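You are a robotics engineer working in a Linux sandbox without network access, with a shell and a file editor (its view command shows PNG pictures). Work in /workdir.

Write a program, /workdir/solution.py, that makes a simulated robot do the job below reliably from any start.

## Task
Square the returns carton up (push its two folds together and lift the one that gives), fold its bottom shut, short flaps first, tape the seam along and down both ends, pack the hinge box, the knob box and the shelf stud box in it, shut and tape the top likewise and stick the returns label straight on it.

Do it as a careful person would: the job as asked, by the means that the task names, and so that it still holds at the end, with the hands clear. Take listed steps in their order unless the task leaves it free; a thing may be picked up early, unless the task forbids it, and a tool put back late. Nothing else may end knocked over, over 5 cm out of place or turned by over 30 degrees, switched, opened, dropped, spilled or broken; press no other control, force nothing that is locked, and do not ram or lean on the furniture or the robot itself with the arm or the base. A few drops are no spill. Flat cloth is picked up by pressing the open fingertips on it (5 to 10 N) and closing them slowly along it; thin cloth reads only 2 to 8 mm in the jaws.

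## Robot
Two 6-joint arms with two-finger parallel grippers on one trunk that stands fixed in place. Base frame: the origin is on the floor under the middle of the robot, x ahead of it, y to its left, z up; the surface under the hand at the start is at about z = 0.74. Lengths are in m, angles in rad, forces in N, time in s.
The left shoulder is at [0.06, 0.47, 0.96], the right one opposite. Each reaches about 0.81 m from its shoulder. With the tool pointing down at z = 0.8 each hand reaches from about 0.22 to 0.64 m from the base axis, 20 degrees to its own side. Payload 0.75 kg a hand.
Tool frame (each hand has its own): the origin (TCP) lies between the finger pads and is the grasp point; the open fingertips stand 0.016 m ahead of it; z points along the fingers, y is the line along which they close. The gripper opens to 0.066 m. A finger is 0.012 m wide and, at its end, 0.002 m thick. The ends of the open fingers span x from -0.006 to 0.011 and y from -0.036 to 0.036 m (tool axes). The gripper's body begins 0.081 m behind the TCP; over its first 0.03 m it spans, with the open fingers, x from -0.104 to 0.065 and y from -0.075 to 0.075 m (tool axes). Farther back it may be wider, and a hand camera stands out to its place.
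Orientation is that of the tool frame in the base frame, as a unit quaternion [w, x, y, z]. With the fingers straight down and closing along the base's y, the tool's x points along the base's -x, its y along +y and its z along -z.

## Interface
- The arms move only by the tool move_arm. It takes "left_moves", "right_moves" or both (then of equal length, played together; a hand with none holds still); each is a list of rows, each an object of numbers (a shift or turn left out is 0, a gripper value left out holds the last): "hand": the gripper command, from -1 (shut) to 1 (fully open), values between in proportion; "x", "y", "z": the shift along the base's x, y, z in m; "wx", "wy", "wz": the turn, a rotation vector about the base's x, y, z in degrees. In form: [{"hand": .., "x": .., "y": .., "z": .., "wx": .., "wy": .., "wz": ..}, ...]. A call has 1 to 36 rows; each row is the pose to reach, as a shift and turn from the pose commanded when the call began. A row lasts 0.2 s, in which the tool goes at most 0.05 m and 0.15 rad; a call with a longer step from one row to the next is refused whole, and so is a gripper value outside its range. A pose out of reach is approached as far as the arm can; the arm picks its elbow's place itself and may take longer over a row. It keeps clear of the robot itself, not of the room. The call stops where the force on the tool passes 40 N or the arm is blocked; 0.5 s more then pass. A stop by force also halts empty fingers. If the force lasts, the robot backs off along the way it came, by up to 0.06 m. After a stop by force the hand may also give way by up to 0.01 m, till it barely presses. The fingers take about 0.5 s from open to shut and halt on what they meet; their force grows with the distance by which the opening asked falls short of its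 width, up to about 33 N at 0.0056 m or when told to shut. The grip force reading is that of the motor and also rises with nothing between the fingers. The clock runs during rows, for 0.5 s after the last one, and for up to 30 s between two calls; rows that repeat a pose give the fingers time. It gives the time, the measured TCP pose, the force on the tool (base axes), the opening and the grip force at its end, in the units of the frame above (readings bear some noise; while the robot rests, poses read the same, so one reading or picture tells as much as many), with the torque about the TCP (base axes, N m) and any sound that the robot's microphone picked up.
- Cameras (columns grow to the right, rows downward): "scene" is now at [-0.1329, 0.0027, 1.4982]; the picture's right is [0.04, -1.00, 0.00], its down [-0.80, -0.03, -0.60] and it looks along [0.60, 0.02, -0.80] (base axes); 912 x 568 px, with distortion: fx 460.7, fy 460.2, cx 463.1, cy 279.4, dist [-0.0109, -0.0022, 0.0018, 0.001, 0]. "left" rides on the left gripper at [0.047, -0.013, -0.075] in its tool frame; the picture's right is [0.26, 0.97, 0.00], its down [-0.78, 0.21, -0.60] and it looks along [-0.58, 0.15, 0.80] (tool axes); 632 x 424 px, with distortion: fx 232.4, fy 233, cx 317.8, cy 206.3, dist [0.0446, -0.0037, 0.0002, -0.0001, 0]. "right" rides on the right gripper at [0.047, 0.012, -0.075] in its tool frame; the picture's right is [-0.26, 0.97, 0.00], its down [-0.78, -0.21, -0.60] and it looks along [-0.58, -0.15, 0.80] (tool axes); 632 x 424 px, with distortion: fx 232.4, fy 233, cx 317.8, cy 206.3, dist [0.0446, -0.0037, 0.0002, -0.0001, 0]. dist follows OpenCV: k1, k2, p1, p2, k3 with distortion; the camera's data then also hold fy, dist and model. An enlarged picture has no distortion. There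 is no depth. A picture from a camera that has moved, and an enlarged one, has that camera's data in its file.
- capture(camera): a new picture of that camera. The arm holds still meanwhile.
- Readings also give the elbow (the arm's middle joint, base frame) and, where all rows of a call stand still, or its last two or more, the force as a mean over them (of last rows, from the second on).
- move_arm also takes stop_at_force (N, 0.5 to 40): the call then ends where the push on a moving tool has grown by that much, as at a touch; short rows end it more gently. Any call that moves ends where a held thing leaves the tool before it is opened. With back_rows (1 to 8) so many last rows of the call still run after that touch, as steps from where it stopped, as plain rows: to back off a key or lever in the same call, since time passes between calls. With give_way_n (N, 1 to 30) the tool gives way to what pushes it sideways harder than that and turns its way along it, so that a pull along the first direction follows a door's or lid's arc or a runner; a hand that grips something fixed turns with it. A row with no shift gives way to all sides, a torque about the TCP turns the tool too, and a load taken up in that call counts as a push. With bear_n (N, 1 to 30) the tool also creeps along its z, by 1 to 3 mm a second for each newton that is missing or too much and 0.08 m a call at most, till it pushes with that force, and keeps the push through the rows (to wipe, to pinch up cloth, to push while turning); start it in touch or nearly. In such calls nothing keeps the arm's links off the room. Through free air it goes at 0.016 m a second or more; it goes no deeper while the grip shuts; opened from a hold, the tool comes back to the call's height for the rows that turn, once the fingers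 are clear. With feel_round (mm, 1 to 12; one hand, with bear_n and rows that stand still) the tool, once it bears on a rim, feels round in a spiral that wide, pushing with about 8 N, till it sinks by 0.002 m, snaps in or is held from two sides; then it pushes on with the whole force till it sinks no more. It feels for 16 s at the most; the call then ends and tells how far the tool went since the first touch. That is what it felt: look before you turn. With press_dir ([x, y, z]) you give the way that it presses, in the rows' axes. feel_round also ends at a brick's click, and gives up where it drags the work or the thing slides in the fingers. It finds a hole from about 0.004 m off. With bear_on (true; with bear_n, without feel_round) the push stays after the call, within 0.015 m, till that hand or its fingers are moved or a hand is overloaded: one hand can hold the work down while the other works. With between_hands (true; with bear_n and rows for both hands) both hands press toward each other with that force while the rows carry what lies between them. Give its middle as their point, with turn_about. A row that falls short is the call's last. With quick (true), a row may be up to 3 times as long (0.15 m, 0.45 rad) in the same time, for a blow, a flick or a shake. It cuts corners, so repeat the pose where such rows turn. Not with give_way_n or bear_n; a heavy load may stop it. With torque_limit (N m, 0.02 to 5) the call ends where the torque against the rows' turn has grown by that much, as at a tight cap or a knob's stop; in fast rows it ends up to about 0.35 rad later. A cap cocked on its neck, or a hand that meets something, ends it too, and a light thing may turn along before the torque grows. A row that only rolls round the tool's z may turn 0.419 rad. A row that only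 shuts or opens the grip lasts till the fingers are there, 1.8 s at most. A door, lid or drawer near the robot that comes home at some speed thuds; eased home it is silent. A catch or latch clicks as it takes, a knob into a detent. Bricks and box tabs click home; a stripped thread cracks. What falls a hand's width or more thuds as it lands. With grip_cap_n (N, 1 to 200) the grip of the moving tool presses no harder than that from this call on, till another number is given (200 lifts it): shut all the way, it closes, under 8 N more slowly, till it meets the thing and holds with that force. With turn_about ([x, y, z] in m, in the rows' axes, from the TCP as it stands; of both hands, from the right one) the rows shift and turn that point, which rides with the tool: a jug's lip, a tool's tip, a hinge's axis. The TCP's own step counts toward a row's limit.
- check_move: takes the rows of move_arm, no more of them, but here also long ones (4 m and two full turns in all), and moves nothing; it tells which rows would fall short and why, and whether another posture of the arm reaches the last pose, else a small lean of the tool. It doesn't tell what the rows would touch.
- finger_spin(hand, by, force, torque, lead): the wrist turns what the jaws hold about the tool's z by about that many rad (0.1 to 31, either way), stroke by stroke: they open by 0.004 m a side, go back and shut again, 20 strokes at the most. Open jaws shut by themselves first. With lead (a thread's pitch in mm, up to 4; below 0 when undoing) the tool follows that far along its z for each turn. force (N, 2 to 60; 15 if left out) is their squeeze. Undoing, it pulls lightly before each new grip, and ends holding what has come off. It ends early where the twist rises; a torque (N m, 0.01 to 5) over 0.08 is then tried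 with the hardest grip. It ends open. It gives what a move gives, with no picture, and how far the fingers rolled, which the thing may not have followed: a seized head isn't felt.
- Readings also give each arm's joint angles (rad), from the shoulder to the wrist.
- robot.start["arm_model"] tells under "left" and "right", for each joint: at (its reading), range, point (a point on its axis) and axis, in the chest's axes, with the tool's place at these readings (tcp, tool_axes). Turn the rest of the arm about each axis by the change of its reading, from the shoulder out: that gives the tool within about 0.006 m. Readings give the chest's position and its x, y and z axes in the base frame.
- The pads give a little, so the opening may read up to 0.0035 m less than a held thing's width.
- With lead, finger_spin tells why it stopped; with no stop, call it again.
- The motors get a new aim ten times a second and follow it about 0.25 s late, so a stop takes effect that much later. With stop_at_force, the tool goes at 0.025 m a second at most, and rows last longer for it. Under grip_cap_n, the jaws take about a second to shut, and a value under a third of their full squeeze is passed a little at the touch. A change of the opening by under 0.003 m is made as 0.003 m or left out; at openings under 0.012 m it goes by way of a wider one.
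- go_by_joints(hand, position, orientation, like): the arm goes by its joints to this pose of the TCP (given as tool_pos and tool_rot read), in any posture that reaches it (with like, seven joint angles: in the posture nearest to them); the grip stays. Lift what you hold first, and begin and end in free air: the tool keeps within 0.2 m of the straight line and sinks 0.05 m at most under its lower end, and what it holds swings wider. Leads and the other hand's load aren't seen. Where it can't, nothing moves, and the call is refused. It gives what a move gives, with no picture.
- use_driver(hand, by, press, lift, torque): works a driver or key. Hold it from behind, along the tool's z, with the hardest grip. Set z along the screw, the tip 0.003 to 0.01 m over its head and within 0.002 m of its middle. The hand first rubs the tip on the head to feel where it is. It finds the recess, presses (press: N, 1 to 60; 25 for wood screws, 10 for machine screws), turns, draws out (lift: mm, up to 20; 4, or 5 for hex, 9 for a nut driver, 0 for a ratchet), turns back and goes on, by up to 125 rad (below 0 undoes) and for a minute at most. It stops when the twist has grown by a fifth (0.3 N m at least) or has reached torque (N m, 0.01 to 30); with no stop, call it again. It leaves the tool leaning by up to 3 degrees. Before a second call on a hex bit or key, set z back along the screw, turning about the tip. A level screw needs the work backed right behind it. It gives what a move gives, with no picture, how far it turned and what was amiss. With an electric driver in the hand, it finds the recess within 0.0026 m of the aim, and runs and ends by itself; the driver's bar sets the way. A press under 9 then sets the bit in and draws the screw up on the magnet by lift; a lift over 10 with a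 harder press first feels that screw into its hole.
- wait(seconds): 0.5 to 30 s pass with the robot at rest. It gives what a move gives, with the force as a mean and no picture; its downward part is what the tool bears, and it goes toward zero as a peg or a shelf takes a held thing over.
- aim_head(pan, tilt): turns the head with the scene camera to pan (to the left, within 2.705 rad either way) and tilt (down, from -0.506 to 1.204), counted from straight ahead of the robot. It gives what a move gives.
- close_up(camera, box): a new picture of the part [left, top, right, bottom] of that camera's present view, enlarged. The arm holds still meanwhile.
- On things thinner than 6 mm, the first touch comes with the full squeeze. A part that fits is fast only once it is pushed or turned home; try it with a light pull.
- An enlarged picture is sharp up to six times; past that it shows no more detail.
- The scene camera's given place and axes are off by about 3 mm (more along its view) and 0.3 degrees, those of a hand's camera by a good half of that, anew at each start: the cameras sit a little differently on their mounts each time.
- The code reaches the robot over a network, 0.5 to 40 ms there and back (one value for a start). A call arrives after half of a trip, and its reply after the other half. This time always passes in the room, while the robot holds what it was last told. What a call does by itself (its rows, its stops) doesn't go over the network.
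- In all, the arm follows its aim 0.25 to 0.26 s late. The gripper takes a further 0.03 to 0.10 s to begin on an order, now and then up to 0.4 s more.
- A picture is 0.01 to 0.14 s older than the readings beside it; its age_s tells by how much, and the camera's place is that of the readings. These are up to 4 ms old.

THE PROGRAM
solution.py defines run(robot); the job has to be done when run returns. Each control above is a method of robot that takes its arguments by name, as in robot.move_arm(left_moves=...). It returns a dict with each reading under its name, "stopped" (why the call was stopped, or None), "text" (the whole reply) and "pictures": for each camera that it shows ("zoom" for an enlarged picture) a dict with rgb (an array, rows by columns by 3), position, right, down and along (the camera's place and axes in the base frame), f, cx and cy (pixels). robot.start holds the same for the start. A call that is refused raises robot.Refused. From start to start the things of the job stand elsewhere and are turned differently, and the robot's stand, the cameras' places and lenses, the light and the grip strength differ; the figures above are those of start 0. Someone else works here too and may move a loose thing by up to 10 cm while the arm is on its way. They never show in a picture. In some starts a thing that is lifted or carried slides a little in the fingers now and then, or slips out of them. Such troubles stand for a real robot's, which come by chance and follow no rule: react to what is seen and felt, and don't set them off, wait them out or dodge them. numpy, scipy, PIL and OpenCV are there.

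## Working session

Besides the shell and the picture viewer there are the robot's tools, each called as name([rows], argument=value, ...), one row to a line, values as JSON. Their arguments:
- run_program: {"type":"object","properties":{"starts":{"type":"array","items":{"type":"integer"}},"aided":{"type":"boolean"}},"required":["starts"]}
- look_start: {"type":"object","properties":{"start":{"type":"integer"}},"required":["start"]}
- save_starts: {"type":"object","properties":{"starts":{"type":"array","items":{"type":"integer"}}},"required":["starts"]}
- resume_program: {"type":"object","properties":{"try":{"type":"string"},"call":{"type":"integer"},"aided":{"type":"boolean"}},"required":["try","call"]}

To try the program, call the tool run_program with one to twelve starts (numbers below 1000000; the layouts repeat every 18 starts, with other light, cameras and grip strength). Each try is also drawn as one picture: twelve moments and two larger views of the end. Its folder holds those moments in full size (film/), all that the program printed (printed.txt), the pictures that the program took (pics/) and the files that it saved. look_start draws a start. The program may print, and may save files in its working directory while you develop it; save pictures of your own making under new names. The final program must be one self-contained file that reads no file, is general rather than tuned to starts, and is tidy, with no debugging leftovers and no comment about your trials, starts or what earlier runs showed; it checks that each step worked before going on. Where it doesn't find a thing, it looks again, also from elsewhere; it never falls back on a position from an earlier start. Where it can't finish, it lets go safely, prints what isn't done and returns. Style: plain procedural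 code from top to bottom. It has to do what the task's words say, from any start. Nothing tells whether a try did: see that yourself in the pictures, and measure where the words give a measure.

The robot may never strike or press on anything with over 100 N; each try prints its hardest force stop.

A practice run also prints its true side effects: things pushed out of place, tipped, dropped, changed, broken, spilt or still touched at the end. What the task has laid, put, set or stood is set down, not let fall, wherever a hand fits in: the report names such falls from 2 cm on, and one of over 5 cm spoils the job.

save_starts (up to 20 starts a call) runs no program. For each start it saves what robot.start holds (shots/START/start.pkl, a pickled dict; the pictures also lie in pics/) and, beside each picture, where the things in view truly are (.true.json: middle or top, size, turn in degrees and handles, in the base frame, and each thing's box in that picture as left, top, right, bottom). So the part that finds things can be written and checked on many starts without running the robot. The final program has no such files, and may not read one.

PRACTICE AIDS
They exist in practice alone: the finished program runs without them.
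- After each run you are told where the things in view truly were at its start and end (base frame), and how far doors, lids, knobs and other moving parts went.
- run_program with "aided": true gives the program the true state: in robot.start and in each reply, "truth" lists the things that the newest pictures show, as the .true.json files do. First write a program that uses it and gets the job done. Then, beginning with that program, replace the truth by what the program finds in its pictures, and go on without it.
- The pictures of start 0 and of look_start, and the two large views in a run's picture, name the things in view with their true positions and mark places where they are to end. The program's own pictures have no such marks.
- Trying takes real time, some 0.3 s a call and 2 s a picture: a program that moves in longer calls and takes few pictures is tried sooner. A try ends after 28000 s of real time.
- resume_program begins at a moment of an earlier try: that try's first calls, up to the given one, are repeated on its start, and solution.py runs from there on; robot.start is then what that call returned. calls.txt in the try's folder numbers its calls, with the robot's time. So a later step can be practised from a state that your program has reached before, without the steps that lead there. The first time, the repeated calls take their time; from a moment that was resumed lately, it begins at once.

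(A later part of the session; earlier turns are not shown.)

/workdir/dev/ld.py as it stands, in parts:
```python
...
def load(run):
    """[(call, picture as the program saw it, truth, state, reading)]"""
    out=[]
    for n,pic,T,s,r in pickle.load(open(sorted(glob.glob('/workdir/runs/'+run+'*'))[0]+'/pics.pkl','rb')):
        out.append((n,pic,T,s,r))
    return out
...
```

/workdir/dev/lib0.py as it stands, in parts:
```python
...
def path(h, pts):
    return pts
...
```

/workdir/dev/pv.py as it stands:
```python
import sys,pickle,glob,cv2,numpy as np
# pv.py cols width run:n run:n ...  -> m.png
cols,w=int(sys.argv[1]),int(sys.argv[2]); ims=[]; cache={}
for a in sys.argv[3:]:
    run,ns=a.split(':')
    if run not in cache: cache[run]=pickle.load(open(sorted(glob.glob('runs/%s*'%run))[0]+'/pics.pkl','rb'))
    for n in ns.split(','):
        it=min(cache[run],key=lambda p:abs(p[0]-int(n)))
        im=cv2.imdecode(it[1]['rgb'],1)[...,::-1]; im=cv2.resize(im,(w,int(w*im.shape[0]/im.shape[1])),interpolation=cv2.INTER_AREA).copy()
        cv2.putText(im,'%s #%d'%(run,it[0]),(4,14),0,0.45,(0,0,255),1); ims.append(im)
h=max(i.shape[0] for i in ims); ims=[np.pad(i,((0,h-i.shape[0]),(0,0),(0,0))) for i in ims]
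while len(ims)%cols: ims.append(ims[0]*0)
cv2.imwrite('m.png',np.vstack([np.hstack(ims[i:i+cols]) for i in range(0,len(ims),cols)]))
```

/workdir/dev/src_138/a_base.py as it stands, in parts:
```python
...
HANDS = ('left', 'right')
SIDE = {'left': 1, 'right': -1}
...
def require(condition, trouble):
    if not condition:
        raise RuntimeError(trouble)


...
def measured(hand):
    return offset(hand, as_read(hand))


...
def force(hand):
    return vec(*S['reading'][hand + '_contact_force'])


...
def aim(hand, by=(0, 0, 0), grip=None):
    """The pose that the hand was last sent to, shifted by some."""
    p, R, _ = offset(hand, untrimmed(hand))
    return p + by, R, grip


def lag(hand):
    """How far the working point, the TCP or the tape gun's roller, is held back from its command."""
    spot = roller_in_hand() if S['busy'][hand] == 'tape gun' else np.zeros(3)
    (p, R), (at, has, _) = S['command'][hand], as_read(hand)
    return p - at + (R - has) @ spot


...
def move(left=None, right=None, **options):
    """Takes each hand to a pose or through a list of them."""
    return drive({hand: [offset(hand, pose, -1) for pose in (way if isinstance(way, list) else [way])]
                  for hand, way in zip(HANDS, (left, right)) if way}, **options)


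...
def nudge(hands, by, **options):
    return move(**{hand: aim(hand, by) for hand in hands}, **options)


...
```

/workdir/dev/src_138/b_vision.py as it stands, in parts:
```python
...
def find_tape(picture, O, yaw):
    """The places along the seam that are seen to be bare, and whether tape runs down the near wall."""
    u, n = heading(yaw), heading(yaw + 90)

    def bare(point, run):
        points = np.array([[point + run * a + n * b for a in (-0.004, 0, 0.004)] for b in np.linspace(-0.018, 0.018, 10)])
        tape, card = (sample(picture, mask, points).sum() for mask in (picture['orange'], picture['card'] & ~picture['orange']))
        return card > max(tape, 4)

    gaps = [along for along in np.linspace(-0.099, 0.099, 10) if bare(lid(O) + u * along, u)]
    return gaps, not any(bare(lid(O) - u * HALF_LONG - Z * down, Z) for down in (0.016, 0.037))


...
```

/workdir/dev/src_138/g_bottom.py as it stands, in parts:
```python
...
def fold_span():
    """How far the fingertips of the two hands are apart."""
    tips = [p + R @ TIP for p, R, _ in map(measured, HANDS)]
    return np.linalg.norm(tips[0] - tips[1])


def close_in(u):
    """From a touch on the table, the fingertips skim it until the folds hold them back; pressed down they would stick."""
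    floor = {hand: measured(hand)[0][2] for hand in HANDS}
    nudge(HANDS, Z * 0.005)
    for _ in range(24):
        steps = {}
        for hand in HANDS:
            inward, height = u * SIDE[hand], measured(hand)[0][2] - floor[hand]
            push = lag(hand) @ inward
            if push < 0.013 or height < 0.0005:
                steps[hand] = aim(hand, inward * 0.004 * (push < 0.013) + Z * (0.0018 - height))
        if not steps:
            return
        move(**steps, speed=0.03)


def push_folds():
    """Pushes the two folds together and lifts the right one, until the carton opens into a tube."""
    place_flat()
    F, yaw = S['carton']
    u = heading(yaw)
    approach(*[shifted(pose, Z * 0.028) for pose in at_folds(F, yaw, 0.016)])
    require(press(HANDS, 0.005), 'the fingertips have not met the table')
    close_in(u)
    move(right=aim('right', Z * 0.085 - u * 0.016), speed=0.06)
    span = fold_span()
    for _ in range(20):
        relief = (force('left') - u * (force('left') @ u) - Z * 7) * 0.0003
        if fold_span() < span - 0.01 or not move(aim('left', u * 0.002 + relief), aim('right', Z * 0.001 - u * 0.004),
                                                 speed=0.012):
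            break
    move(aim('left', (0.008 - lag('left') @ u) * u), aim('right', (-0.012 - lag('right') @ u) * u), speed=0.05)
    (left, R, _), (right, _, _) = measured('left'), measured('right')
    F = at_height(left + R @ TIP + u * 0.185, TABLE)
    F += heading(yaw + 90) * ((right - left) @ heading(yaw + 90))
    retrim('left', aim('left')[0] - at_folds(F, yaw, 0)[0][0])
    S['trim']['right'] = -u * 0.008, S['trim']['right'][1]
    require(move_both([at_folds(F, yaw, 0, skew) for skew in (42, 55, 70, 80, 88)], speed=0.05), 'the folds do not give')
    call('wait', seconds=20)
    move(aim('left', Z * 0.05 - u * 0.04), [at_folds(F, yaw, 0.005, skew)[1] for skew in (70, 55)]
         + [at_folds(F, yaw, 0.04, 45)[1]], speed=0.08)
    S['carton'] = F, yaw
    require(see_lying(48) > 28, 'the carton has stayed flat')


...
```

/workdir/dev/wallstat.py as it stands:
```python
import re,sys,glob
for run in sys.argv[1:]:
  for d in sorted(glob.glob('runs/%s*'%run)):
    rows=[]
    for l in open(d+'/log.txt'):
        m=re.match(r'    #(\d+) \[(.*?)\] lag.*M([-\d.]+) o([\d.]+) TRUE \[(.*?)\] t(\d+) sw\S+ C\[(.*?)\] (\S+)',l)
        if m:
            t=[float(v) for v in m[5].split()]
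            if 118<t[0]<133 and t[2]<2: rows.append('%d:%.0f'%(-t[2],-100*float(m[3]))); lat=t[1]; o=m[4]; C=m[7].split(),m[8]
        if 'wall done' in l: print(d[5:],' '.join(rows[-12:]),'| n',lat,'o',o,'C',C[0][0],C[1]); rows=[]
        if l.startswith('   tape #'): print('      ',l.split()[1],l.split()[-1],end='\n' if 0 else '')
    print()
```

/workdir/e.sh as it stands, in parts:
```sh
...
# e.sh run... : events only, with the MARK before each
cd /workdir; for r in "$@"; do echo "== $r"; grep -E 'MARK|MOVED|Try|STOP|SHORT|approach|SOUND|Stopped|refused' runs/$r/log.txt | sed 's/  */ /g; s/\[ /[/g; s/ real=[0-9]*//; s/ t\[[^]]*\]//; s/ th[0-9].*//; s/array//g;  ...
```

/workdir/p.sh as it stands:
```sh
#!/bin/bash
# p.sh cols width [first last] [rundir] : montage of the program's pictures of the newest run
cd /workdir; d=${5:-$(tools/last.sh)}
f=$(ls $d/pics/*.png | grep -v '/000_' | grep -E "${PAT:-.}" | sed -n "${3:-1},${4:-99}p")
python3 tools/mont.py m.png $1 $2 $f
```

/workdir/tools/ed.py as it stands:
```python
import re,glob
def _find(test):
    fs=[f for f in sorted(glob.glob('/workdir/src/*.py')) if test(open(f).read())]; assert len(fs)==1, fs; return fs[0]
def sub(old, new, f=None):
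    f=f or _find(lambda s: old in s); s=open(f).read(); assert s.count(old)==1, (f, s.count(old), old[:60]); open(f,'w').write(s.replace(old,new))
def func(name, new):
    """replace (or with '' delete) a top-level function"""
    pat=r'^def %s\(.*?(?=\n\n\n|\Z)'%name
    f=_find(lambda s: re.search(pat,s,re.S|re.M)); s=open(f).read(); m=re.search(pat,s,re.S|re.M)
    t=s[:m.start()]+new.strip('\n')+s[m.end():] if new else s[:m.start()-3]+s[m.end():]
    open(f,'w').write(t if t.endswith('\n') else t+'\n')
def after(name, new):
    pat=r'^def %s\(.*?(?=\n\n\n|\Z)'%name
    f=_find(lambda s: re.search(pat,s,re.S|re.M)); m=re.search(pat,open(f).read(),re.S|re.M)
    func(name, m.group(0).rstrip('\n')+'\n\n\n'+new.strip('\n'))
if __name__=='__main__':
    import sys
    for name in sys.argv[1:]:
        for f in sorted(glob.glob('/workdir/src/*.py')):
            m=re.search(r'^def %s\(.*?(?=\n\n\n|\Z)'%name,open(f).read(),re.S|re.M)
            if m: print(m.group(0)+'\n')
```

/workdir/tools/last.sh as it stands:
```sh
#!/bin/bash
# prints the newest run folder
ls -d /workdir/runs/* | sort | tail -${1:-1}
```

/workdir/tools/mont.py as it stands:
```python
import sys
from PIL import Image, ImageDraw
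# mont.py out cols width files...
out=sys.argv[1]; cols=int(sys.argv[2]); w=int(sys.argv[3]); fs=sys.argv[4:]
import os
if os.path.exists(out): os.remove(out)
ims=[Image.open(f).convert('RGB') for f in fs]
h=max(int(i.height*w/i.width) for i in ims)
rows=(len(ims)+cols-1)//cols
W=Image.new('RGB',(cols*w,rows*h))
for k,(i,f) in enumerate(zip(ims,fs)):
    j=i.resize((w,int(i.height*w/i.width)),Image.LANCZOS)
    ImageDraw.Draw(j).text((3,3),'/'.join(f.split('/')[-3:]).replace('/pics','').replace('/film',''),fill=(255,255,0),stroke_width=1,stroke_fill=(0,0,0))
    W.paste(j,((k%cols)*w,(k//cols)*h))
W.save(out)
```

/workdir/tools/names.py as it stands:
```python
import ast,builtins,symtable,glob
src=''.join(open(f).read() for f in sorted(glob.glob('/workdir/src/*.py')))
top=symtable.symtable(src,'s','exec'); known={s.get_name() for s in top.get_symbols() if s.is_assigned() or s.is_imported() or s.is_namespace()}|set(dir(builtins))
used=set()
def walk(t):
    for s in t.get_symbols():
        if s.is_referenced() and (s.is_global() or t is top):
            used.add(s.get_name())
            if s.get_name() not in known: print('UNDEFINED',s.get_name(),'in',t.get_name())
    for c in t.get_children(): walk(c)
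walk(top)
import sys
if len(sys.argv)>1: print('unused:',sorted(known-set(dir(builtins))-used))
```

```bash
cd /workdir && sed 's/  */ /g; s/\[ /[/g' runs/139*/log.txt | cut -c1-150 | sed 's/ o6[0-9]//g; s/lag//g; s/0\././g' | head -40;  ./p.sh 2 600 1 3
```

```text
 carton #148 [.363 -.193] -77.8 [] m.95 err [4. -5.] .1 th2.0 
 choose to_square [.36 -.19] -80 19
 closed #169 l[.325 -.007 .761] [-1 -14 -3] F[-8 23 16] r[.406 -.388 .759] [-3 19 2] F[6 -13 -2]
MARK 169 closed t=179 real=21 O[.363 -.198 .746] y-78.5 t[1. .2 -. ] th2.0 
 [-16 69 26] -79 t13 w2.1 #170 l[.326 -.008 .76 ] [-2 -13 -3] F[-8 21 18] r[.402 -.38 .842] [-3 26 4] F[2 -13 0]
 [-16 69 27] -79 t13 w2.1 #171 l[.326 -.008 .76 ] [-3 -15 0] F[-6 20 16] r[.402 -.38 .844] [-4 30 3] F[2 -16 1]
 [-16 69 27] -79 t13 w2.1 #172 l[.326 -.008 .761] [-3 -17 3] F[-8 23 16] r[.402 -.38 .845] [-5 34 3] F[3 -18 1]
 [-15 69 27] -79 t14 w2.1 #173 l[.327 -.008 .761] [-3 -19 6] F[-8 24 17] r[.403 -.38 .847] [-7 37 2] F[3 -20 3]
 [-13 63 2] -79 t0 w38.8 #174 l[.327 -.01 .762] [-5 -19 7] F[-2 8 2] r[.401 -.362 .85 ] [-5 23 0] F[2 -5 0]
 [-15 64 2] -79 t0 w4.3 #175 l[.326 -.01 .762] [-6 -10 7] F[2 -1 -1] r[.397 -.358 .853] [1 8 -3] F[0 -4 2]
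 [-14 53 2] -79 t0 w94.3 #177 l[.322 -.012 .767] [-1 -7 1] F[0 2 0] r[.376 -.251 .904] [-2 5 -5] F[1 -2 2]
 [-23 93 2] -78 t0 w46.1 #180 l[.308 .022 .811] [3 -2 7] F[1 -3 -3] r[.396 -.378 .861] [6 -2 -2] F[-4 0 1]
 carton #181 [.36 -.174] -77.4 [47.] m.97 err [9. -23.] .5 th46.1 
MARK 181 push_folds t=213 real=72 O[.351 -.151 .798] y-77.9 t[1. .2 -. ] th46.1 
```

```bash
cd /workdir && PYTHONPATH=tools python3 - <<'P'
from ed import *
func('close_in','''def close_in(u):
    """From a touch on the table, the fingertips skim it until the folds hold them back; pressed down they would jam."""
    floor = {hand: measured(hand)[0][2] for hand in HANDS}
    nudge(HANDS, Z * 0.005)
    for _ in range(24):
        steps = {}
        for hand, most in zip(HANDS, (0.008, 0.013)):
            inward, height = u * SIDE[hand], measured(hand)[0][2] - floor[hand]
            free = lag(hand) @ inward < most and force(hand) @ inward > -14
            if free or height < 0.0005 or force(hand)[2] > 12:
                steps[hand] = aim(hand, inward * 0.004 * free + Z * max(0.0018 - height, 0.0003 * (force(hand)[2] - 8)))
        if not steps:
            return
        move(**steps, speed=0.03)
''')
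sub('''    for _ in range(20):
        relief = (force('left') - u * (force('left') @ u) - Z * 7) * 0.0003
        if fold_span() < span - 0.01 or not move(aim('left', u * 0.002 + relief), aim('right', Z * 0.001 - u * 0.004),
                                                 speed=0.012):
            break
''','''    for _ in range(24):
        relief = Z * 0.0003 * max(force('left')[2] - 12, 0)
        if fold_span() < span - 0.01 or not move(aim('left', relief), aim('right', Z * 0.001 - u * 0.004), speed=0.012):
            break
    require(fold_span() < span - 0.006, 'the folds do not give')
''')
sub('''for skew in (42, 55, 70, 80, 88)], speed=0.05), 'the folds do not give')''','''for skew in (42, 55, 70, 80, 88)], speed=0.05), 'the walls do not rise')''')
P
./b.sh -r 138_start13 147 -r 138_start13 218 -r 138_start8 216 '
def brief():
    c=T.get("returns carton"); return (" t%.0f "%(c["tilt"]) if c else "")+" ".join("w%.1f" % f["now"] for k, f in T.items() if "left wall" in k)
_ci=close_in
def close_in(u):
    hands("touch"); V["verbose"]=2; _ci(u); print("closed")
push_folds()
'
```

```text
built
```

resume_program(try="138_start8", call=216, aided=true)

```text
start 8: the program ran to its end; ended at 284 s after 31 calls; force stops 1, the hardest at 56 N; side effects: none; picture: runs/140_start8/film.png
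truly, at the start (base frame, m): returns carton middle [0.421, -0.145, 0.742], turned -117.0 degrees; hinge box middle [0.334, 0.161, 0.759], turned -1.0 degrees; returns carton inside top [0.381, -0.125, 0.818], turned -117.0 degrees; knob box middle [0.467, 0.048, 0.759], turned -174.0 degrees; shelf stud box middle [0.596, -0.041, 0.754], turned -97.0 degrees; returns label middle [0.574, 0.117, 0.815], turned -91.0 degrees; returns carton back wall middle [0.353, -0.279, 0.751], turned to 178.0 degrees (shut 90.0, open 0.0); returns carton back bottom flap middle [0.274, -0.239, 0.751], turned to 0.0 degrees (shut 90.0, open 0.0); returns carton back top flap middle [0.432, -0.319, 0.751], turned to 0.0 degrees (shut 90.0, open 0.0); returns carton front bottom flap middle [0.342, -0.105, 0.742], turned to 0.0 degrees (shut 90.0, open 0.0); returns carton left wall middle [0.437, -0.114, 0.748], turned to 2.0 degrees (shut 90.0, open 0.0); returns carton left bottom flap middle [0.361, -0.076, 0.748], turned to 0.0 degrees (shut 90.0, open 0.0); returns carton front top flap middle [0.5, -0.186, 0.742], turned to 0.0 degrees (shut 90.0, open 0.0); returns carton left top flap middle [0.513, -0.153, 0.748], turned to 0.0 degrees (shut 90.0, open 0.0); label feeder middle [0.6, 0.117, 0.777], turned -91.0 degrees; leaflet middle [0.749, -0.246, 0.873], turned -89.0 degrees
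truly, at the end (base frame, m): returns carton middle [0.377, -0.119, 0.742], turned -87.0 degrees; hinge box middle [0.341, 0.4, 0.759], turned -149.0 degrees; returns carton inside top [0.332, -0.122, 0.818], turned -87.0 degrees; knob box middle [0.463, 0.381, 0.759], turned 63.0 degrees; shelf stud box middle [0.287, 0.212, 0.754], turned -91.0 degrees; returns label middle [0.574, 0.117, 0.815], turned -91.0 degrees; returns carton left wall middle [0.373, -0.057, 0.801], turned to 48.7 degrees (shut 90.0, open 0.0); returns carton left bottom flap middle [0.288, -0.062, 0.801], turned to 0.2 degrees (shut 90.0, open 0.0); returns carton right wall middle [0.385, -0.28, 0.799], turned to 48.7 degrees (shut 90.0, open 0.0); returns carton left top flap middle [0.458, -0.053, 0.801], turned to 0.0 degrees (shut 90.0, open 0.0); returns carton right top flap middle [0.47, -0.275, 0.799], turned to -0.1 degrees (shut 90.0, open 0.0); returns carton right bottom flap middle [0.3, -0.284, 0.799], turned to 0.0 degrees (shut 90.0, open 0.0); returns carton front bottom flap middle [0.288, -0.124, 0.742], turned to 0.2 degrees (shut 90.0, open 0.0); returns carton back wall middle [0.382, -0.218, 0.858], turned to 131.3 degrees (shut 90.0, open 0.0); returns carton front top flap middle [0.465, -0.114, 0.742], turned to 0.1 degrees (shut 90.0, open 0.0); returns carton back top flap middle [0.471, -0.213, 0.858], turned to 0.5 degrees (shut 90.0, open 0.0)
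truly, parts that move: returns carton back wall turns from 90 (shut) to 0 (open) degrees: 178 at the start, 81.6 to 178 on the way, 131.3 at the end; returns carton back bottom flap turns from 90 (shut) to 0 (open) degrees: 0 at the start, 0 to 0 on the way, 0 at the end; returns carton back top flap turns from 90 (shut) to 0 (open) degrees: 0 at the start, 0 to 0.6 on the way, 0.5 at the end; returns carton front bottom flap turns from 90 (shut) to 0 (open) degrees: 0 at the start, -0.1 to 0.2 on the way, 0.2 at the end; returns carton left wall turns from 90 (shut) to 0 (open) degrees: 2 at the start, 2 to 98.4 on the way, 48.7 at the end; returns carton left bottom flap turns from 90 (shut) to 0 (open) degrees: 0 at the start, 0 to 0.5 on the way, 0.2 at the end; returns carton front top flap turns from 90 (shut) to 0 (open) degrees: 0 at the start, 0 to 0.1 on the way, 0.1 at the end; returns carton left top flap turns from 90 (shut) to 0 (open) degrees: 0 at the start, 0 to 0 on the way, 0 at the end
```

```bash
cd /workdir && sed 's/  */ /g; s/\[ /[/g' runs/140*/log.txt | cut -c1-150 | sed 's/ o6[0-9]//g; s/lag//g; s/\([^0-9]\)0\./\1/g' | head -48
```

```text
 carton #217 [383 -211] -84.9 [] m94 err [- 1.] -0 th2.0 
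 choose to_square [38 -21] -90 40
 touch #228 l[362 001 76 ] [-6 1 -14] F[-3 6 7] r[401 -419 76 ] [3 1 -9] F[-12 -3 24]
 t0 w2.0 #229 l[362 002 76 ] [-6 1 -9] F[-3 6 8] r[4 -419 76 ] [4 1 -5] F[-8 -2 18]
 t0 w2.0 #230 l[362 001 76 ] [-6 -2 -8] F[-4 5 3] r[4 -419 761] [3 5 -2] F[-4 -3 12]
 t0 w2.0 #231 l[359 -004 76 ] [-3 -1 -6] F[-2 4 1] r[401 -418 761] [3 8 -1] F[-4 -6 11]
 t0 w2.0 #232 l[36 -007 762] [-3 -2 -7] F[-1 3 1] r[4 -418 761] [3 12 -1] F[-5 -7 10]
 t0 w2.0 #233 l[361 -011 761] [-4 -2 -6] F[-2 3 3] r[4 -406 761] [2 4 0] F[0 0 0]
 t0 w2.0 #234 l[363 -013 762] [-5 -4 -6] F[-5 8 6] r[401 -402 761] [2 4 0] F[2 -2 1]
 t0 w2.0 #235 l[364 -014 762] [-6 -7 -6] F[-7 17 10] r[402 -403 76 ] [0 9 1] F[3 -7 4]
 t0 w2.0 #236 l[364 -014 762] [-6 -7 -6] F[-6 15 10] r[402 -403 76 ] [0 13 2] F[2 -8 3]
closed
 t12 w2.0 #237 l[365 -014 761] [-7 -7 -6] F[-6 15 10] r[398 -395 84 ] [2 21 7] F[0 -11 0]
 t12 w2.1 #238 l[365 -014 762] [-7 -7 -6] F[-5 14 10] r[398 -395 843] [2 25 6] F[1 -13 1]
 t13 w2.1 #239 l[365 -014 761] [-8 -7 -6] F[-6 16 9] r[399 -394 844] [1 28 6] F[0 -16 1]
 t13 w2.1 #240 l[365 -014 761] [-8 -7 -6] F[-6 16 11] r[399 -394 845] [0 32 6] F[2 -18 2]
 t0 w36.4 #241 l[366 -014 762] [-8 -7 -6] F[-5 12 10] r[397 -376 847] [2 18 5] F[-1 -10 2]
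 t0 w37.0 #242 l[367 -015 762] [-9 -8 -6] F[-6 16 10] r[398 -376 848] [2 12 4] F[1 -7 2]
 t0 w98.0 #243 l[368 -02 762] [-10 -2 -7] F[0 3 1] r[388 -258 903] [-1 3 -4] F[0 0 4]
 t0 w48.7 #245 l[354 013 803] [0 5 2] F[1 -3 -3] r[392 -389 858] [7 -3 1] F[-3 0 1]
 carton #246 [383 -198] -86.8 [50.] m97 err [4. -30.] 3 th48.7 
MARK 246 push_folds t=284 real=65 O[379 -168 8 ] y-87.1 t[1.  -] th48.7 
```

```bash
cd /workdir; grep -E 'tape #|MARK.*(gun|arrange|fold_long)|   gun|calibr' runs/138_start8/log.txt | sed 's/  */ /g; s/\[ /[/g; s/ real=[0-9]*//; s/ t\[[^]]*\]//; s/ near wall//; s/MARK \([0-9]*\) \([a-z_]*\).*/\2:\1/' | tr '\n' ';' | cut -c1-3000; echo; python3 dev/wallstat.py 138_start8 | grep -o '138_start8.*'
```

```text
 gun [0.536 -0.564] 2 err [8. 6.] 0.7 1; calibration eye [2. -0. 0.] [0.2 0.4 0.5] [-0.3 0.2 -0.2 0.2 0.3 -0.3] [0.8 0.1 -0.3 -3.1 1.2 0.4]; gun [0.534 -0.575] 1 err [6. -5.] -0.3 1;arrange:371;arrange:393;fold_long:446; tape #448 .#........ False; gun [0.534 -0.575] 1 no truth 1; gun by hand [0.531 -0.574] 2 err [3. -4.] 1.1; tape #469 .#........ False; gun [0.538 -0.572] -1 err [5. -5.] 0.1 1; gun by hand [0.536 -0.57 ] 1 err [3. -3.] 1.6;take_gun:485; tape #519 .#..###### False; gun [0.537 -0.57 ] -0 err [6. -4.] -0.2 1;put_gun_back:578; tape #585 ....###### False;arrange:640; tape #642 ######.... True; gun [0.537 -0.572] 0 no truth 1; gun by hand [0.534 -0.569] 1 err [3. -3.] 1.2;take_gun:666; tape #700 #.#######. True; tape #729 #.#######. True; tape #757 #.#######. True; gun [0.543 -0.568] 2 err [6. -4.] -0.5 1;put_gun_back:821; tape #828 #########. True;arrange:885; tape #888 .######### False;arrange:942; tape #944 #########. True; gun [0.542 -0.569] 2 no truth 1; gun by hand [0.54 -0.567] 4 err [3. -3.] 1.1;take_gun:969; tape #993 #########.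 True; tape #1016 #########. True; tape #1040 #########. True; gun [0.545 -0.572] 0 err [5. -4.] 0.2 1;put_gun_back:1103; tape #1110 #########. True;arrange:1163; tape #1166 ########## False;arrange:1221; tape #1223 #########. True; gun [0.545 -0.572] -0 no truth 1; gun by hand [0.542 -0.571] 2 err [2. -3.] 1.7;take_gun:1253; tape #1278 #########. True; tape #1305 #.#######. True; tape #1331 ########## True; gun [0.542 -0.572] -0 err [6. -4.] -0.1 1;put_gun_back:1391; tape #1398 ########## True;arrange:1451; tape #1454 ########## False;arrange:1510; tape #1512 ########## True; gun [0.542 -0.572] -0 no truth 1; gun by hand [0.538 -0.571] 2 err [2. -3.] 1.7; tape #1531 ########## True; gun [0.55 -0.568] -4 err [6. -5.] -0.4 1; gun by hand [0.548 -0.567] -3 err [4. -4.] 1.4;take_gun:1546; gun [0.534 -0.572] 0 err [6. -4.] -0.5 1;put_gun_back:1610; tape #1617 ########## True;arrange:1668;

138_start8 13:57 15:54 18:58 19:55 21:49 27:55 30:50 33:36 37:60 40:59 43:59 49:55 | n 3.0 o 24.3 C -7. 3
138_start8 14:72 15:66 18:65 21:56 24:52 27:47 29:50 30:63 34:72 38:70 42:72 47:66 | n 16.0 o 24.4 C -3. 6
138_start8 14:60 19:58 22:55 24:48 27:36 28:37 30:50 32:47 35:59 40:56 44:61 49:61 | n -4.0 o 24.1 C -7. 4
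138_start8 15:64 18:46 22:60 24:54 25:46 30:59 30:55 32:53 35:63 40:56 43:52 48:58 | n -2.0 o 23.9 C -6. 4
138_start8 13:55 16:57 17:57 20:56 23:56 25:56 30:54 31:42 33:54 37:58 43:58 48:53 | n 5.0 o 24.1 C -7. 3
```

```bash
cd /workdir && cat r.sh dev/wallstat.py | head -20; ./r.sh 138_start8 667 700 | cut -c1-120; ./r.sh 138_start8 775 812 | cut -c1-120;  python3 dev/pv.py 3 500 138_start8:828,888,1454
```

```text
#!/bin/bash
# r.sh run first last : roller log between calls, short
cd /workdir; grep -E '^    #' runs/$1*/log.txt | awk -v a=$2 -v b=$3 '{n=substr($1,2)+0} n>=a&&n<=b' | sed 's/  */ /g; s/\. / /g; s/\.\]/]/g; s/\[ /[/g; s/ TRUE//; s/ lag/ L/; s/ sw[-0-9]*//; s/-0\b/0/g' | sed "${CUT:-s/ C\[.*//}" | cut -c1-100
import re,sys,glob
for run in sys.argv[1:]:
  for d in sorted(glob.glob('runs/%s*'%run)):
    rows=[]
    for l in open(d+'/log.txt'):
        m=re.match(r'    #(\d+) \[(.*?)\] lag.*M([-\d.]+) o([\d.]+) TRUE \[(.*?)\] t(\d+) sw\S+ C\[(.*?)\] (\S+)',l)
        if m:
            t=[float(v) for v in m[5].split()]
            if 118<t[0]<133 and t[2]<2: rows.append('%d:%.0f'%(-t[2],-100*float(m[3]))); lat=t[1]; o=m[4]; C=m[7].split(),m[8]
        if 'wall done' in l: print(d[5:],' '.join(rows[-12:]),'| n',lat,'o',o,'C',C[0][0],C[1]); rows=[]
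        if l.startswith('   tape #'): print('      ',l.split()[1],l.split()[-1],end='\n' if 0 else '')
    print()
 #671 [69 -2 39] L[-3 4 21] F[3 4 -4] M0.06 o21.9 [66 -7 42] t98
 #674 [72 -1 36] L[-4 5 9] F[-1 0 -2] M0.07 o21.9 [68 -4 39] t97
 #675 [71 -1 30] L[-4 6 9] F[0 0 -3] M0.07 o21.9 [69 -6 33] t97
 #676 [72 0 24] L[-5 5 9] F[1 2 -2] M0.05 o21.9 [70 -4 27] t97
 #677 [72 -1 17] L[-4 5 10] F[1 1 -3] M0.07 o21.9 [69 -6 20] t97
 #678 [71 -1 11] L[-4 6 10] F[1 0 -3] M0.07 o21.9 [69 -6 14] t97
 #679 [72 -1 7] L[-4 6 8] F[0 0 -2] M0.08 o21.9 [69 -6 10] t97
 #680 [71 1 7] L[-3 3 2] F[0 -1 1] M0.19 o21.9 [68 -5 10] t97
 #681 [70 3 7] L[-3 2 -3] F[0 1 3] M0.26 o21.9 [68 -3 10] t97
 #682 [70 4 6] L[-3 0 -6] F[1 0 5] M0.36 o21.9 [66 -4 10] t98
 #683 [71 5 6] L[-4 -1 -9] F[1 0 5] M0.42 o21.9 [68 -5 10] t98
 #685 [77 -2 9] L[2 0 -6] F[-3 -1 5] M0.62 o22.4 [65 -5 10] t101
 #686 [85 -1 8] L[6 1 -2] F[-3 -3 2] M0.63 o22.9 [68 -4 10] t103
 #687 [98 -2 7] L[5 2 2] F[-4 -3 2] M0.57 o23.0 [77 -6 11] t104
 #688 [107 0 6] L[3 2 4] F[-3 -4 1] M0.50 o23.0 [88 -4 10] t103
 #689 [106 0 6] L[-8 2 5] F[4 3 2] M0.46 o23.0 [84 -5 11] t104
 #690 [93 0 6] L[-7 2 6] F[4 3 3] M0.45 o23.0 [73 -4 10] t104
 #691 [81 1 6] L[-7 1 6] F[3 3 2] M0.41 o23.0 [62 -4 10] t104
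 #692 [70 0 6] L[-8 2 5] F[3 3 3] M0.46 o23.0 [51 -5 9] t104
 #693 [57 -1 6] L[-7 2 6] F[3 3 2] M0.40 o23.0 [37 -7 10] t104
 #694 [44 0 6] L[-6 2 5] F[4 3 2] M0.39 o23.0 [24 -5 10] t104
 #695 [33 1 6] L[-7 1 4] F[2 3 2] M0.44 o23.0 [13 -5 11] t104
 #696 [27 0 6] L[-7 2 4] F[4 3 1] M0.43 o23.0 [8 -6 11] t104
 #697 [25 -7 57] L[-2 6 28] F[0 1 -7] M0.05 o21.8 [23 25 52] t98
 #698 [104 -78 67] L[-7 2 20] F[4 3 -4] M0.05 o21.8 [102 -45 62] t98
 #775 [143 -4 22] L[-3 7 31] F[2 1 -6] M0.20 o21.9 [134 -6 16] t82
 #783 [141 1 -9] L[-2 10 18] F[0 -1 -5] M0.13 o21.9 [129 4 -15] t80
 #784 [140 2 -9] L[-6 8 20] F[3 3 -4] M0.08 o21.9 [126 5 -16] t81
 #785 [138 0 -13] L[-10 10 25] F[5 4 -4] M0.02 o21.9 [128 0 -20] t80
 #786 [134 0 -9] L[-11 10 25] F[5 4 -4] M0.04 o21.9 [126 -6 -15] t79
 #787 [132 1 -8] L[-14 11 26] F[5 5 -4] M0.15 o21.9 [126 -4 -16] t79
 #788 [130 2 -7] L[-17 12 25] F[5 4 -5] M0.22 o21.9 [125 -3 -15] t78
 #789 [128 2 -7] L[-19 13 26] F[6 4 -4] M0.31 o21.8 [126 0 -15] t77
 #790 [123 4 -6] L[-20 12 25] F[6 5 -4] M0.34 o21.9 [128 9 -15] t75
 #791 [121 4 -6] L[-22 13 25] F[7 4 -4] M0.42 o21.9 [126 11 -15] t75
 #792 [116 5 -6] L[-23 13 25] F[7 4 -5] M0.40 o22.1 [125 10 -13] t73
 #793 [112 6 -6] L[-23 12 25] F[6 4 -4] M0.41 o22.4 [124 15 -13] t72
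 #794 [108 5 -5] L[-25 13 24] F[7 4 -4] M0.42 o22.4 [126 16 -12] t70
 #795 [103 5 -6] L[-24 13 24] F[6 4 -4] M0.47 o22.7 [124 17 -12] t69
 #796 [99 6 -5] L[-26 12 23] F[7 5 -4] M0.53 o22.9 [125 16 -12] t68
 #797 [96 4 -5] L[-27 14 22] F[8 4 -4] M0.60 o23.1 [126 17 -11] t67
 #798 [92 3 -6] L[-28 15 23] F[7 4 -4] M0.59 o23.3 [125 16 -12] t66
 #799 [90 4 -5] L[-29 15 22] F[8 4 -3] M0.61 o23.5 [124 16 -10] t65
 #800 [90 2 -8] L[-29 15 20] F[8 5 -4] M0.69 o23.6 [126 15 -12] t65
 #801 [88 2 -11] L[-26 13 18] F[6 5 -3] M0.72 o23.8 [125 17 -14] t64
 #802 [88 3 -12] L[-24 11 14] F[5 3 -2] M0.66 o23.8 [126 17 -15] t64
 #803 [89 1 -16] L[-23 11 13] F[5 3 -3] M0.65 o23.8 [127 15 -18] t64
 #804 [88 0 -19] L[-22 11 10] F[4 2 -2] M0.56 o23.8 [127 14 -21] t64
 #805 [89 0 -22] L[-23 12 8] F[5 1 -2] M0.52 o23.8 [126 16 -24] t64
 #806 [88 0 -25] L[-25 13 7] F[4 0 -1] M0.47 o23.8 [126 15 -27] t64
 #807 [88 1 -27] L[-28 13 3] F[4 -1 -1] M0.50 o23.8 [126 15 -29] t64
 #808 [89 1 -29] L[-30 13 1] F[5 -1 1] M0.63 o23.8 [126 15 -30] t64
 #809 [89 -1 -33] L[-30 14 0] F[5 0 2] M0.72 o23.9 [127 15 -34] t63
 #810 [89 0 -37] L[-28 14 -1] F[4 0 2] M0.70 o24.1 [128 15 -38] t63
 #811 [89 1 -42] L[-26 12 -1] F[6 0 2] M0.72 o24.4 [130 17 -42] t62
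 #812 [90 0 -47] L[-26 12 -1] F[5 1 2] M0.66 o24.4 [132 16 -47] t62
```

View /workdir/m.png

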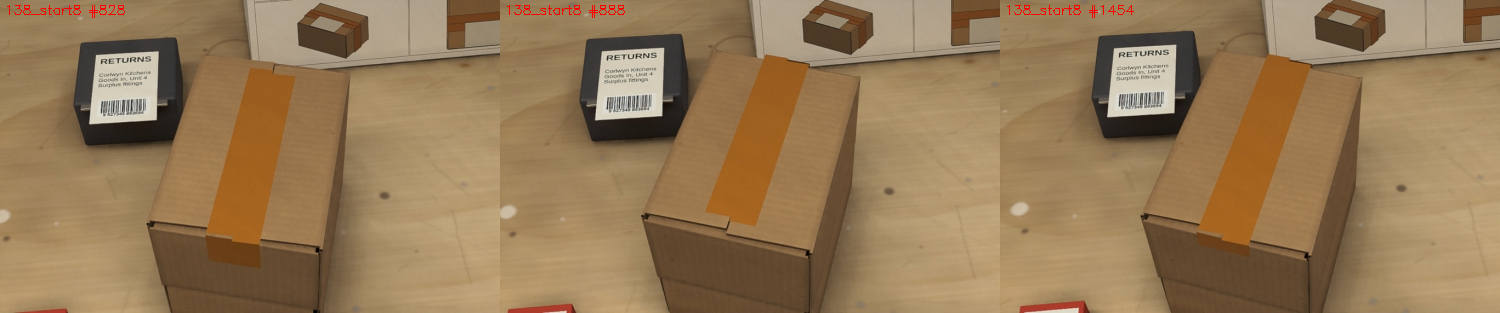

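```bash
cd /workdir && cat > dev/gs.py <<'P'
import sys,re; sys.path.insert(0,'dev')
from ld import *
for run in sys.argv[1:]:
    st=pickle.load(open('runs/%s/states.pkl'%run,'rb')); log=open('runs/%s/log.txt'%run).read().split('\n'); s=run[4:]; err=''
    for i,l in enumerate(log):
        m=re.match(r'   gun (by hand )?\[.*err \[(.*?)\]',l)
        if m and not m[1]: err=','.join('%.0f'%float(v) for v in m[2].split())
        m=re.match(r'MARK (\d+) take_gun',l)
        if m:
            r=pickle.loads(st[int(m[1])])['reading']; sg=[x for x in log[i:i+12] if 'sight' in x]
            om=max([float(v) for x in log[i:i+140] for v in re.findall(r'^    #.* o([\d.]+)',x)][:80])
            s+=' | e%s o%.1f-%.1f g%.0f'%(err,r['right_opening']*1000,om,r['right_grip_force'])
    print(s)
P
python3 dev/gs.py 138_start{2,4,5,6,7,8,10,11,13,15} 135_start{0,3,9,12}; python3 tools/ed.py gun_parts lying_gun; python3 dev/pv.py 3 500 138_start8:646,658 138_start8:672
```

```text
start2 | e0,2 o21.8-25.0 g21 | e0,2 o20.4-23.3 g22 | e1,2 o21.8-24.1 g21 | e-0,2 o19.9-24.1 g20 | e0,2 o20.4-23.3 g21 | e1,2 o19.9-22.5 g20
start4 | e2,-1 o21.8-23.4 g28 | e2,-0 o20.5-21.8 g28 | e2,-0 o21.8-22.1 g28 | e1,0 o20.5-20.8 g28 | e1,1 o20.5-20.8 g28
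start5 | e1,8 o20.3-20.6 g33 | e0,8 o19.9-20.3 g33 | e1,8 o19.9-19.9 g33
start6 | e7,-2 o21.1-21.1 g33 | e7,-1 o20.3-20.3 g33 | e7,-2 o20.3-21.1 g33 | e7,-2 o21.1-20.3 g33 | e7,-2 o19.9-19.9 g33
start7 | e7,-4 o21.8-23.1 g27 | e6,-3 o20.2-20.6 g28 | e6,-4 o21.8-25.0 g28 | e6,-4 o21.8-23.7 g28
start8 | e5,-5 o21.9-24.3 g20 | e6,-4 o21.9-23.0 g20 | e6,-4 o21.9-23.6 g20 | e5,-4 o21.9-23.5 g20 | e6,-5 o21.9-24.1 g20
start10 | e-1,2 o21.7-22.9 g33 | e-1,3 o21.7-22.9 g32 | e-1,2 o21.7-22.9 g33 | e-1,2 o21.7-22.6 g33
start11 | e1,1 o20.4-21.1 g31 | e-0,1 o20.7-21.1 g31 | e-0,1 o19.9-20.4 g31 | e0,1 o20.4-20.6 g31 | e0,0 o20.2-20.2 g31
start13 | e7,3 o21.7-22.1 g33 | e8,3 o21.7-22.0 g33 | e8,3 o21.7-22.4 g33 | e8,4 o21.7-22.4 g33 | e8,3 o21.7-21.7 g33
start15 | e1,4 o20.1-21.8 g26 | e0,5 o20.1-21.1 g25 | e1,4 o20.1-21.5 g23 | e1,4 o19.5-21.5 g25
start0 | e0,-2 o21.8-22.8 g33 | e1,-3 o20.4-20.4 g33 | e-0,-3 o21.6-23.4 g33 | e1,-2 o21.8-22.4 g33
start3 | e7,2 o20.1-22.8 g24 | e6,2 o21.7-23.2 g24 | e7,3 o20.1-21.3 g24 | e7,3 o20.9-23.2 g24 | e7,3 o20.1-20.9 g24 | e7,3 o20.1-20.9 g22 | e7,3 o20.1-20.9 g24 | e7,3 o20.1-20.9 g24
start9 | e1,-2 o21.3-21.3 g33 | e2,-1 o19.2-20.0 g33 | e1,-2 o20.0-20.0 g33 | e2,-1 o20.0-20.3 g33
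start12 | e-1,0 o21.8-24.4 g32 | e-2,-0 o20.0-20.0 g33 | e-1,-1 o20.3-21.6 g33 | e-2,-0 o21.6-21.8 g33
def gun_parts():
    roll = drum(ROLL, 0.054, 0.05)
    return {'roll': roll, 'roller': drum(ROLLER, 0.012, 2 * GUN_HALF), 'tape': np.vstack([roll, drum(ROLLER, 0.012, 0.05)]),
            'hub': drum(ROLL, 0.037, 0), 'handle': cuboid(vec(-0.0915, -0.0175, 0), np.eye(3), vec(0.123, 0.018, 0.034))}

def lying_gun(x, y, yaw, face):
    """Middle and axes of the gun on the table; face is 1 with the roll to the left of the handle, else -1."""
    return vec(x, y, TABLE + GUN_HALF), turn(Z, yaw) @ np.diag([1, face, face])
```

```bash
cd /workdir && wc src/*.py && cat b.sh && cat e.sh && cat s.sh && ls dev | head -80 && ls -d runs/* 2>/dev/null | tail -5; ls
```

```text
   491   2773  20276 src/a_base.py
   385   2731  20158 src/b_vision.py
   262   2001  12383 src/c_poses.py
   109    706   5196 src/d_places.py
   189    999   7876 src/e_find.py
   146    999   7550 src/f_boxes.py
   316   2076  15137 src/g_bottom.py
    87    441   3445 src/h_tape.py
   137    843   6092 src/i_tape.py
    40    220   1990 src/j_pack.py
    53    381   2828 src/k_label.py
   100    336   3282 src/z_run.py
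  2315  14506 106213 total
#!/bin/bash
# b.sh [-r rundir call] 'plan code'  : dev build (src + harness);  b.sh final : the real program
cd /workdir
if [ "$1" = "final" ]; then cat src/*.py > solution.py; python3 -m py_compile solution.py && echo built final; exit; fi
python3 - "$@" <<'P'
import sys,pickle,base64,zlib,glob
a=sys.argv[1:]; B=0; ST=[]
while a and a[0]=='-r':
    st=pickle.load(open(sorted(glob.glob('runs/%s*'%a[1]))[0]+'/states.pkl','rb'))[int(a[2])]; d=pickle.loads(st); r=d['reading']
    if 'drawings' not in d:
        d['drawings']=pickle.load(open('dev/drawings.pkl','rb'))[int(a[1].split('start')[1])]; st=pickle.dumps(d)
    ST.append((int(a[2]),[float(v) for v in list(r['left_tool_pos'])+list(r['right_tool_pos'])+[r['t']/1000]],base64.b64encode(zlib.compress(st)).decode())); a=a[3:]
trace='get_bearings hang_gun shift_box drag_flat push_folds stand_up make_square lay_short_flaps sink_short_flaps arrange fold_short fold_long take_gun put_gun_back tape_seam turn_over spread_flaps pack_box take_label stick_label'
src=''.join(open(f).read() for f in sorted(glob.glob('src/*.py')))
open('solution.py','w').write(src+'\n_BASE = %d; _STATE = %r; _PLAN = %r; _TRACE = %r\n'%(B,ST,a[0] if a else '',trace)+open('dev/harness.py').read())
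P
python3 -c "exec(open('solution.py').read())" && python3 tools/names.py && echo built
#!/bin/bash
# e.sh run... : events only, with the MARK before each
cd /workdir; for r in "$@"; do echo "== $r"; grep -E 'MARK|MOVED|Try|STOP|SHORT|approach|SOUND|Stopped|refused' runs/$r/log.txt | sed 's/  */ /g; s/\[ /[/g; s/ real=[0-9]*//; s/ t\[[^]]*\]//; s/ th[0-9].*//; s/array//g; s/np.float64//g; s/\(\.[0-9]\{3\}\)[0-9]*/\1/g; s/ hand out of reach, approached as far as the arm can: row [0-9]*//; s/; the commanded pose.*//; s/(the readings.*//; s/stopped in //; s/the force on the tool passed its limit at//; s/Trying again, because/TRY/' | cut -c1-${W:-130} | awk '/^MARK/{m=$2":"$3; next}{if(m!="")printf "[%s] ", m; m=""; print}'; done
#!/bin/bash
# s.sh run... : short log
cd /workdir; for r in "$@"; do for d in runs/${r}*; do echo "== $d"; grep -vE '^    #|^  File|^    [~^]|^    [a-z_]*[( ]|^   (choose|sight|gun|took|calibration|label)|^      box|^   C\[' $d/log.txt | grep -vE "${SKIP:-^$}" | sed 's/  */ /g; s/ real=[0-9]*//; s/ t\[[^]]*\]//; s/\. / /g; s/\.\]/]/g; s/\[ /[/g; s/^ carton/ c/' | cut -c1-${W:-110} | tail -${N:-60}; done; done
bx1.py
bx2.py
clib.py
dr.py
drawings.pkl
e1.py
e10.py
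e11.py
e12.py
e13.py
e14.py
e15.py
e16.py
e17.py
e18.py
e19.py
e2.py
e20.py
e21.py
e22.py
e23.py
e24.py
e25.py
e26.py
e27.py
e28.py
e29.py
e3.py
e30.py
e31.py
e32.py
e33.py
e34.py
e35.py
e36.py
e37.py
e38.py
e39.py
e4.py
e40.py
e41.py
e42.py
e43.py
e44.py
e45.py
e46.py
e5.py
e6.py
e7.py
e8.py
e9.py
fr1.py
fr2.py
g1.py
g2.py
g3.py
g4.py
g5.py
g6.py
glib.py
gs.py
harness.py
harness_old.py
hc1.py
hc2.py
hc3.py
hc4.py
hc5.py
hc6.py
kin.py
layouts.pkl
ld.py
lib0.py
mklay.py
pl1.py
pl2.py
pl3.py
pl4.py
pl5.py
pv.py
runs/138_start6
runs/138_start7
runs/138_start8
runs/139_start13
runs/140_start8
__pycache__
b.sh
b_old.sh
dev
e.sh
m.png
m2.png
o.sh
p.sh
pics
r.sh
runs
s.sh
shots
solution.py
src
start0
t1.py
tools
```

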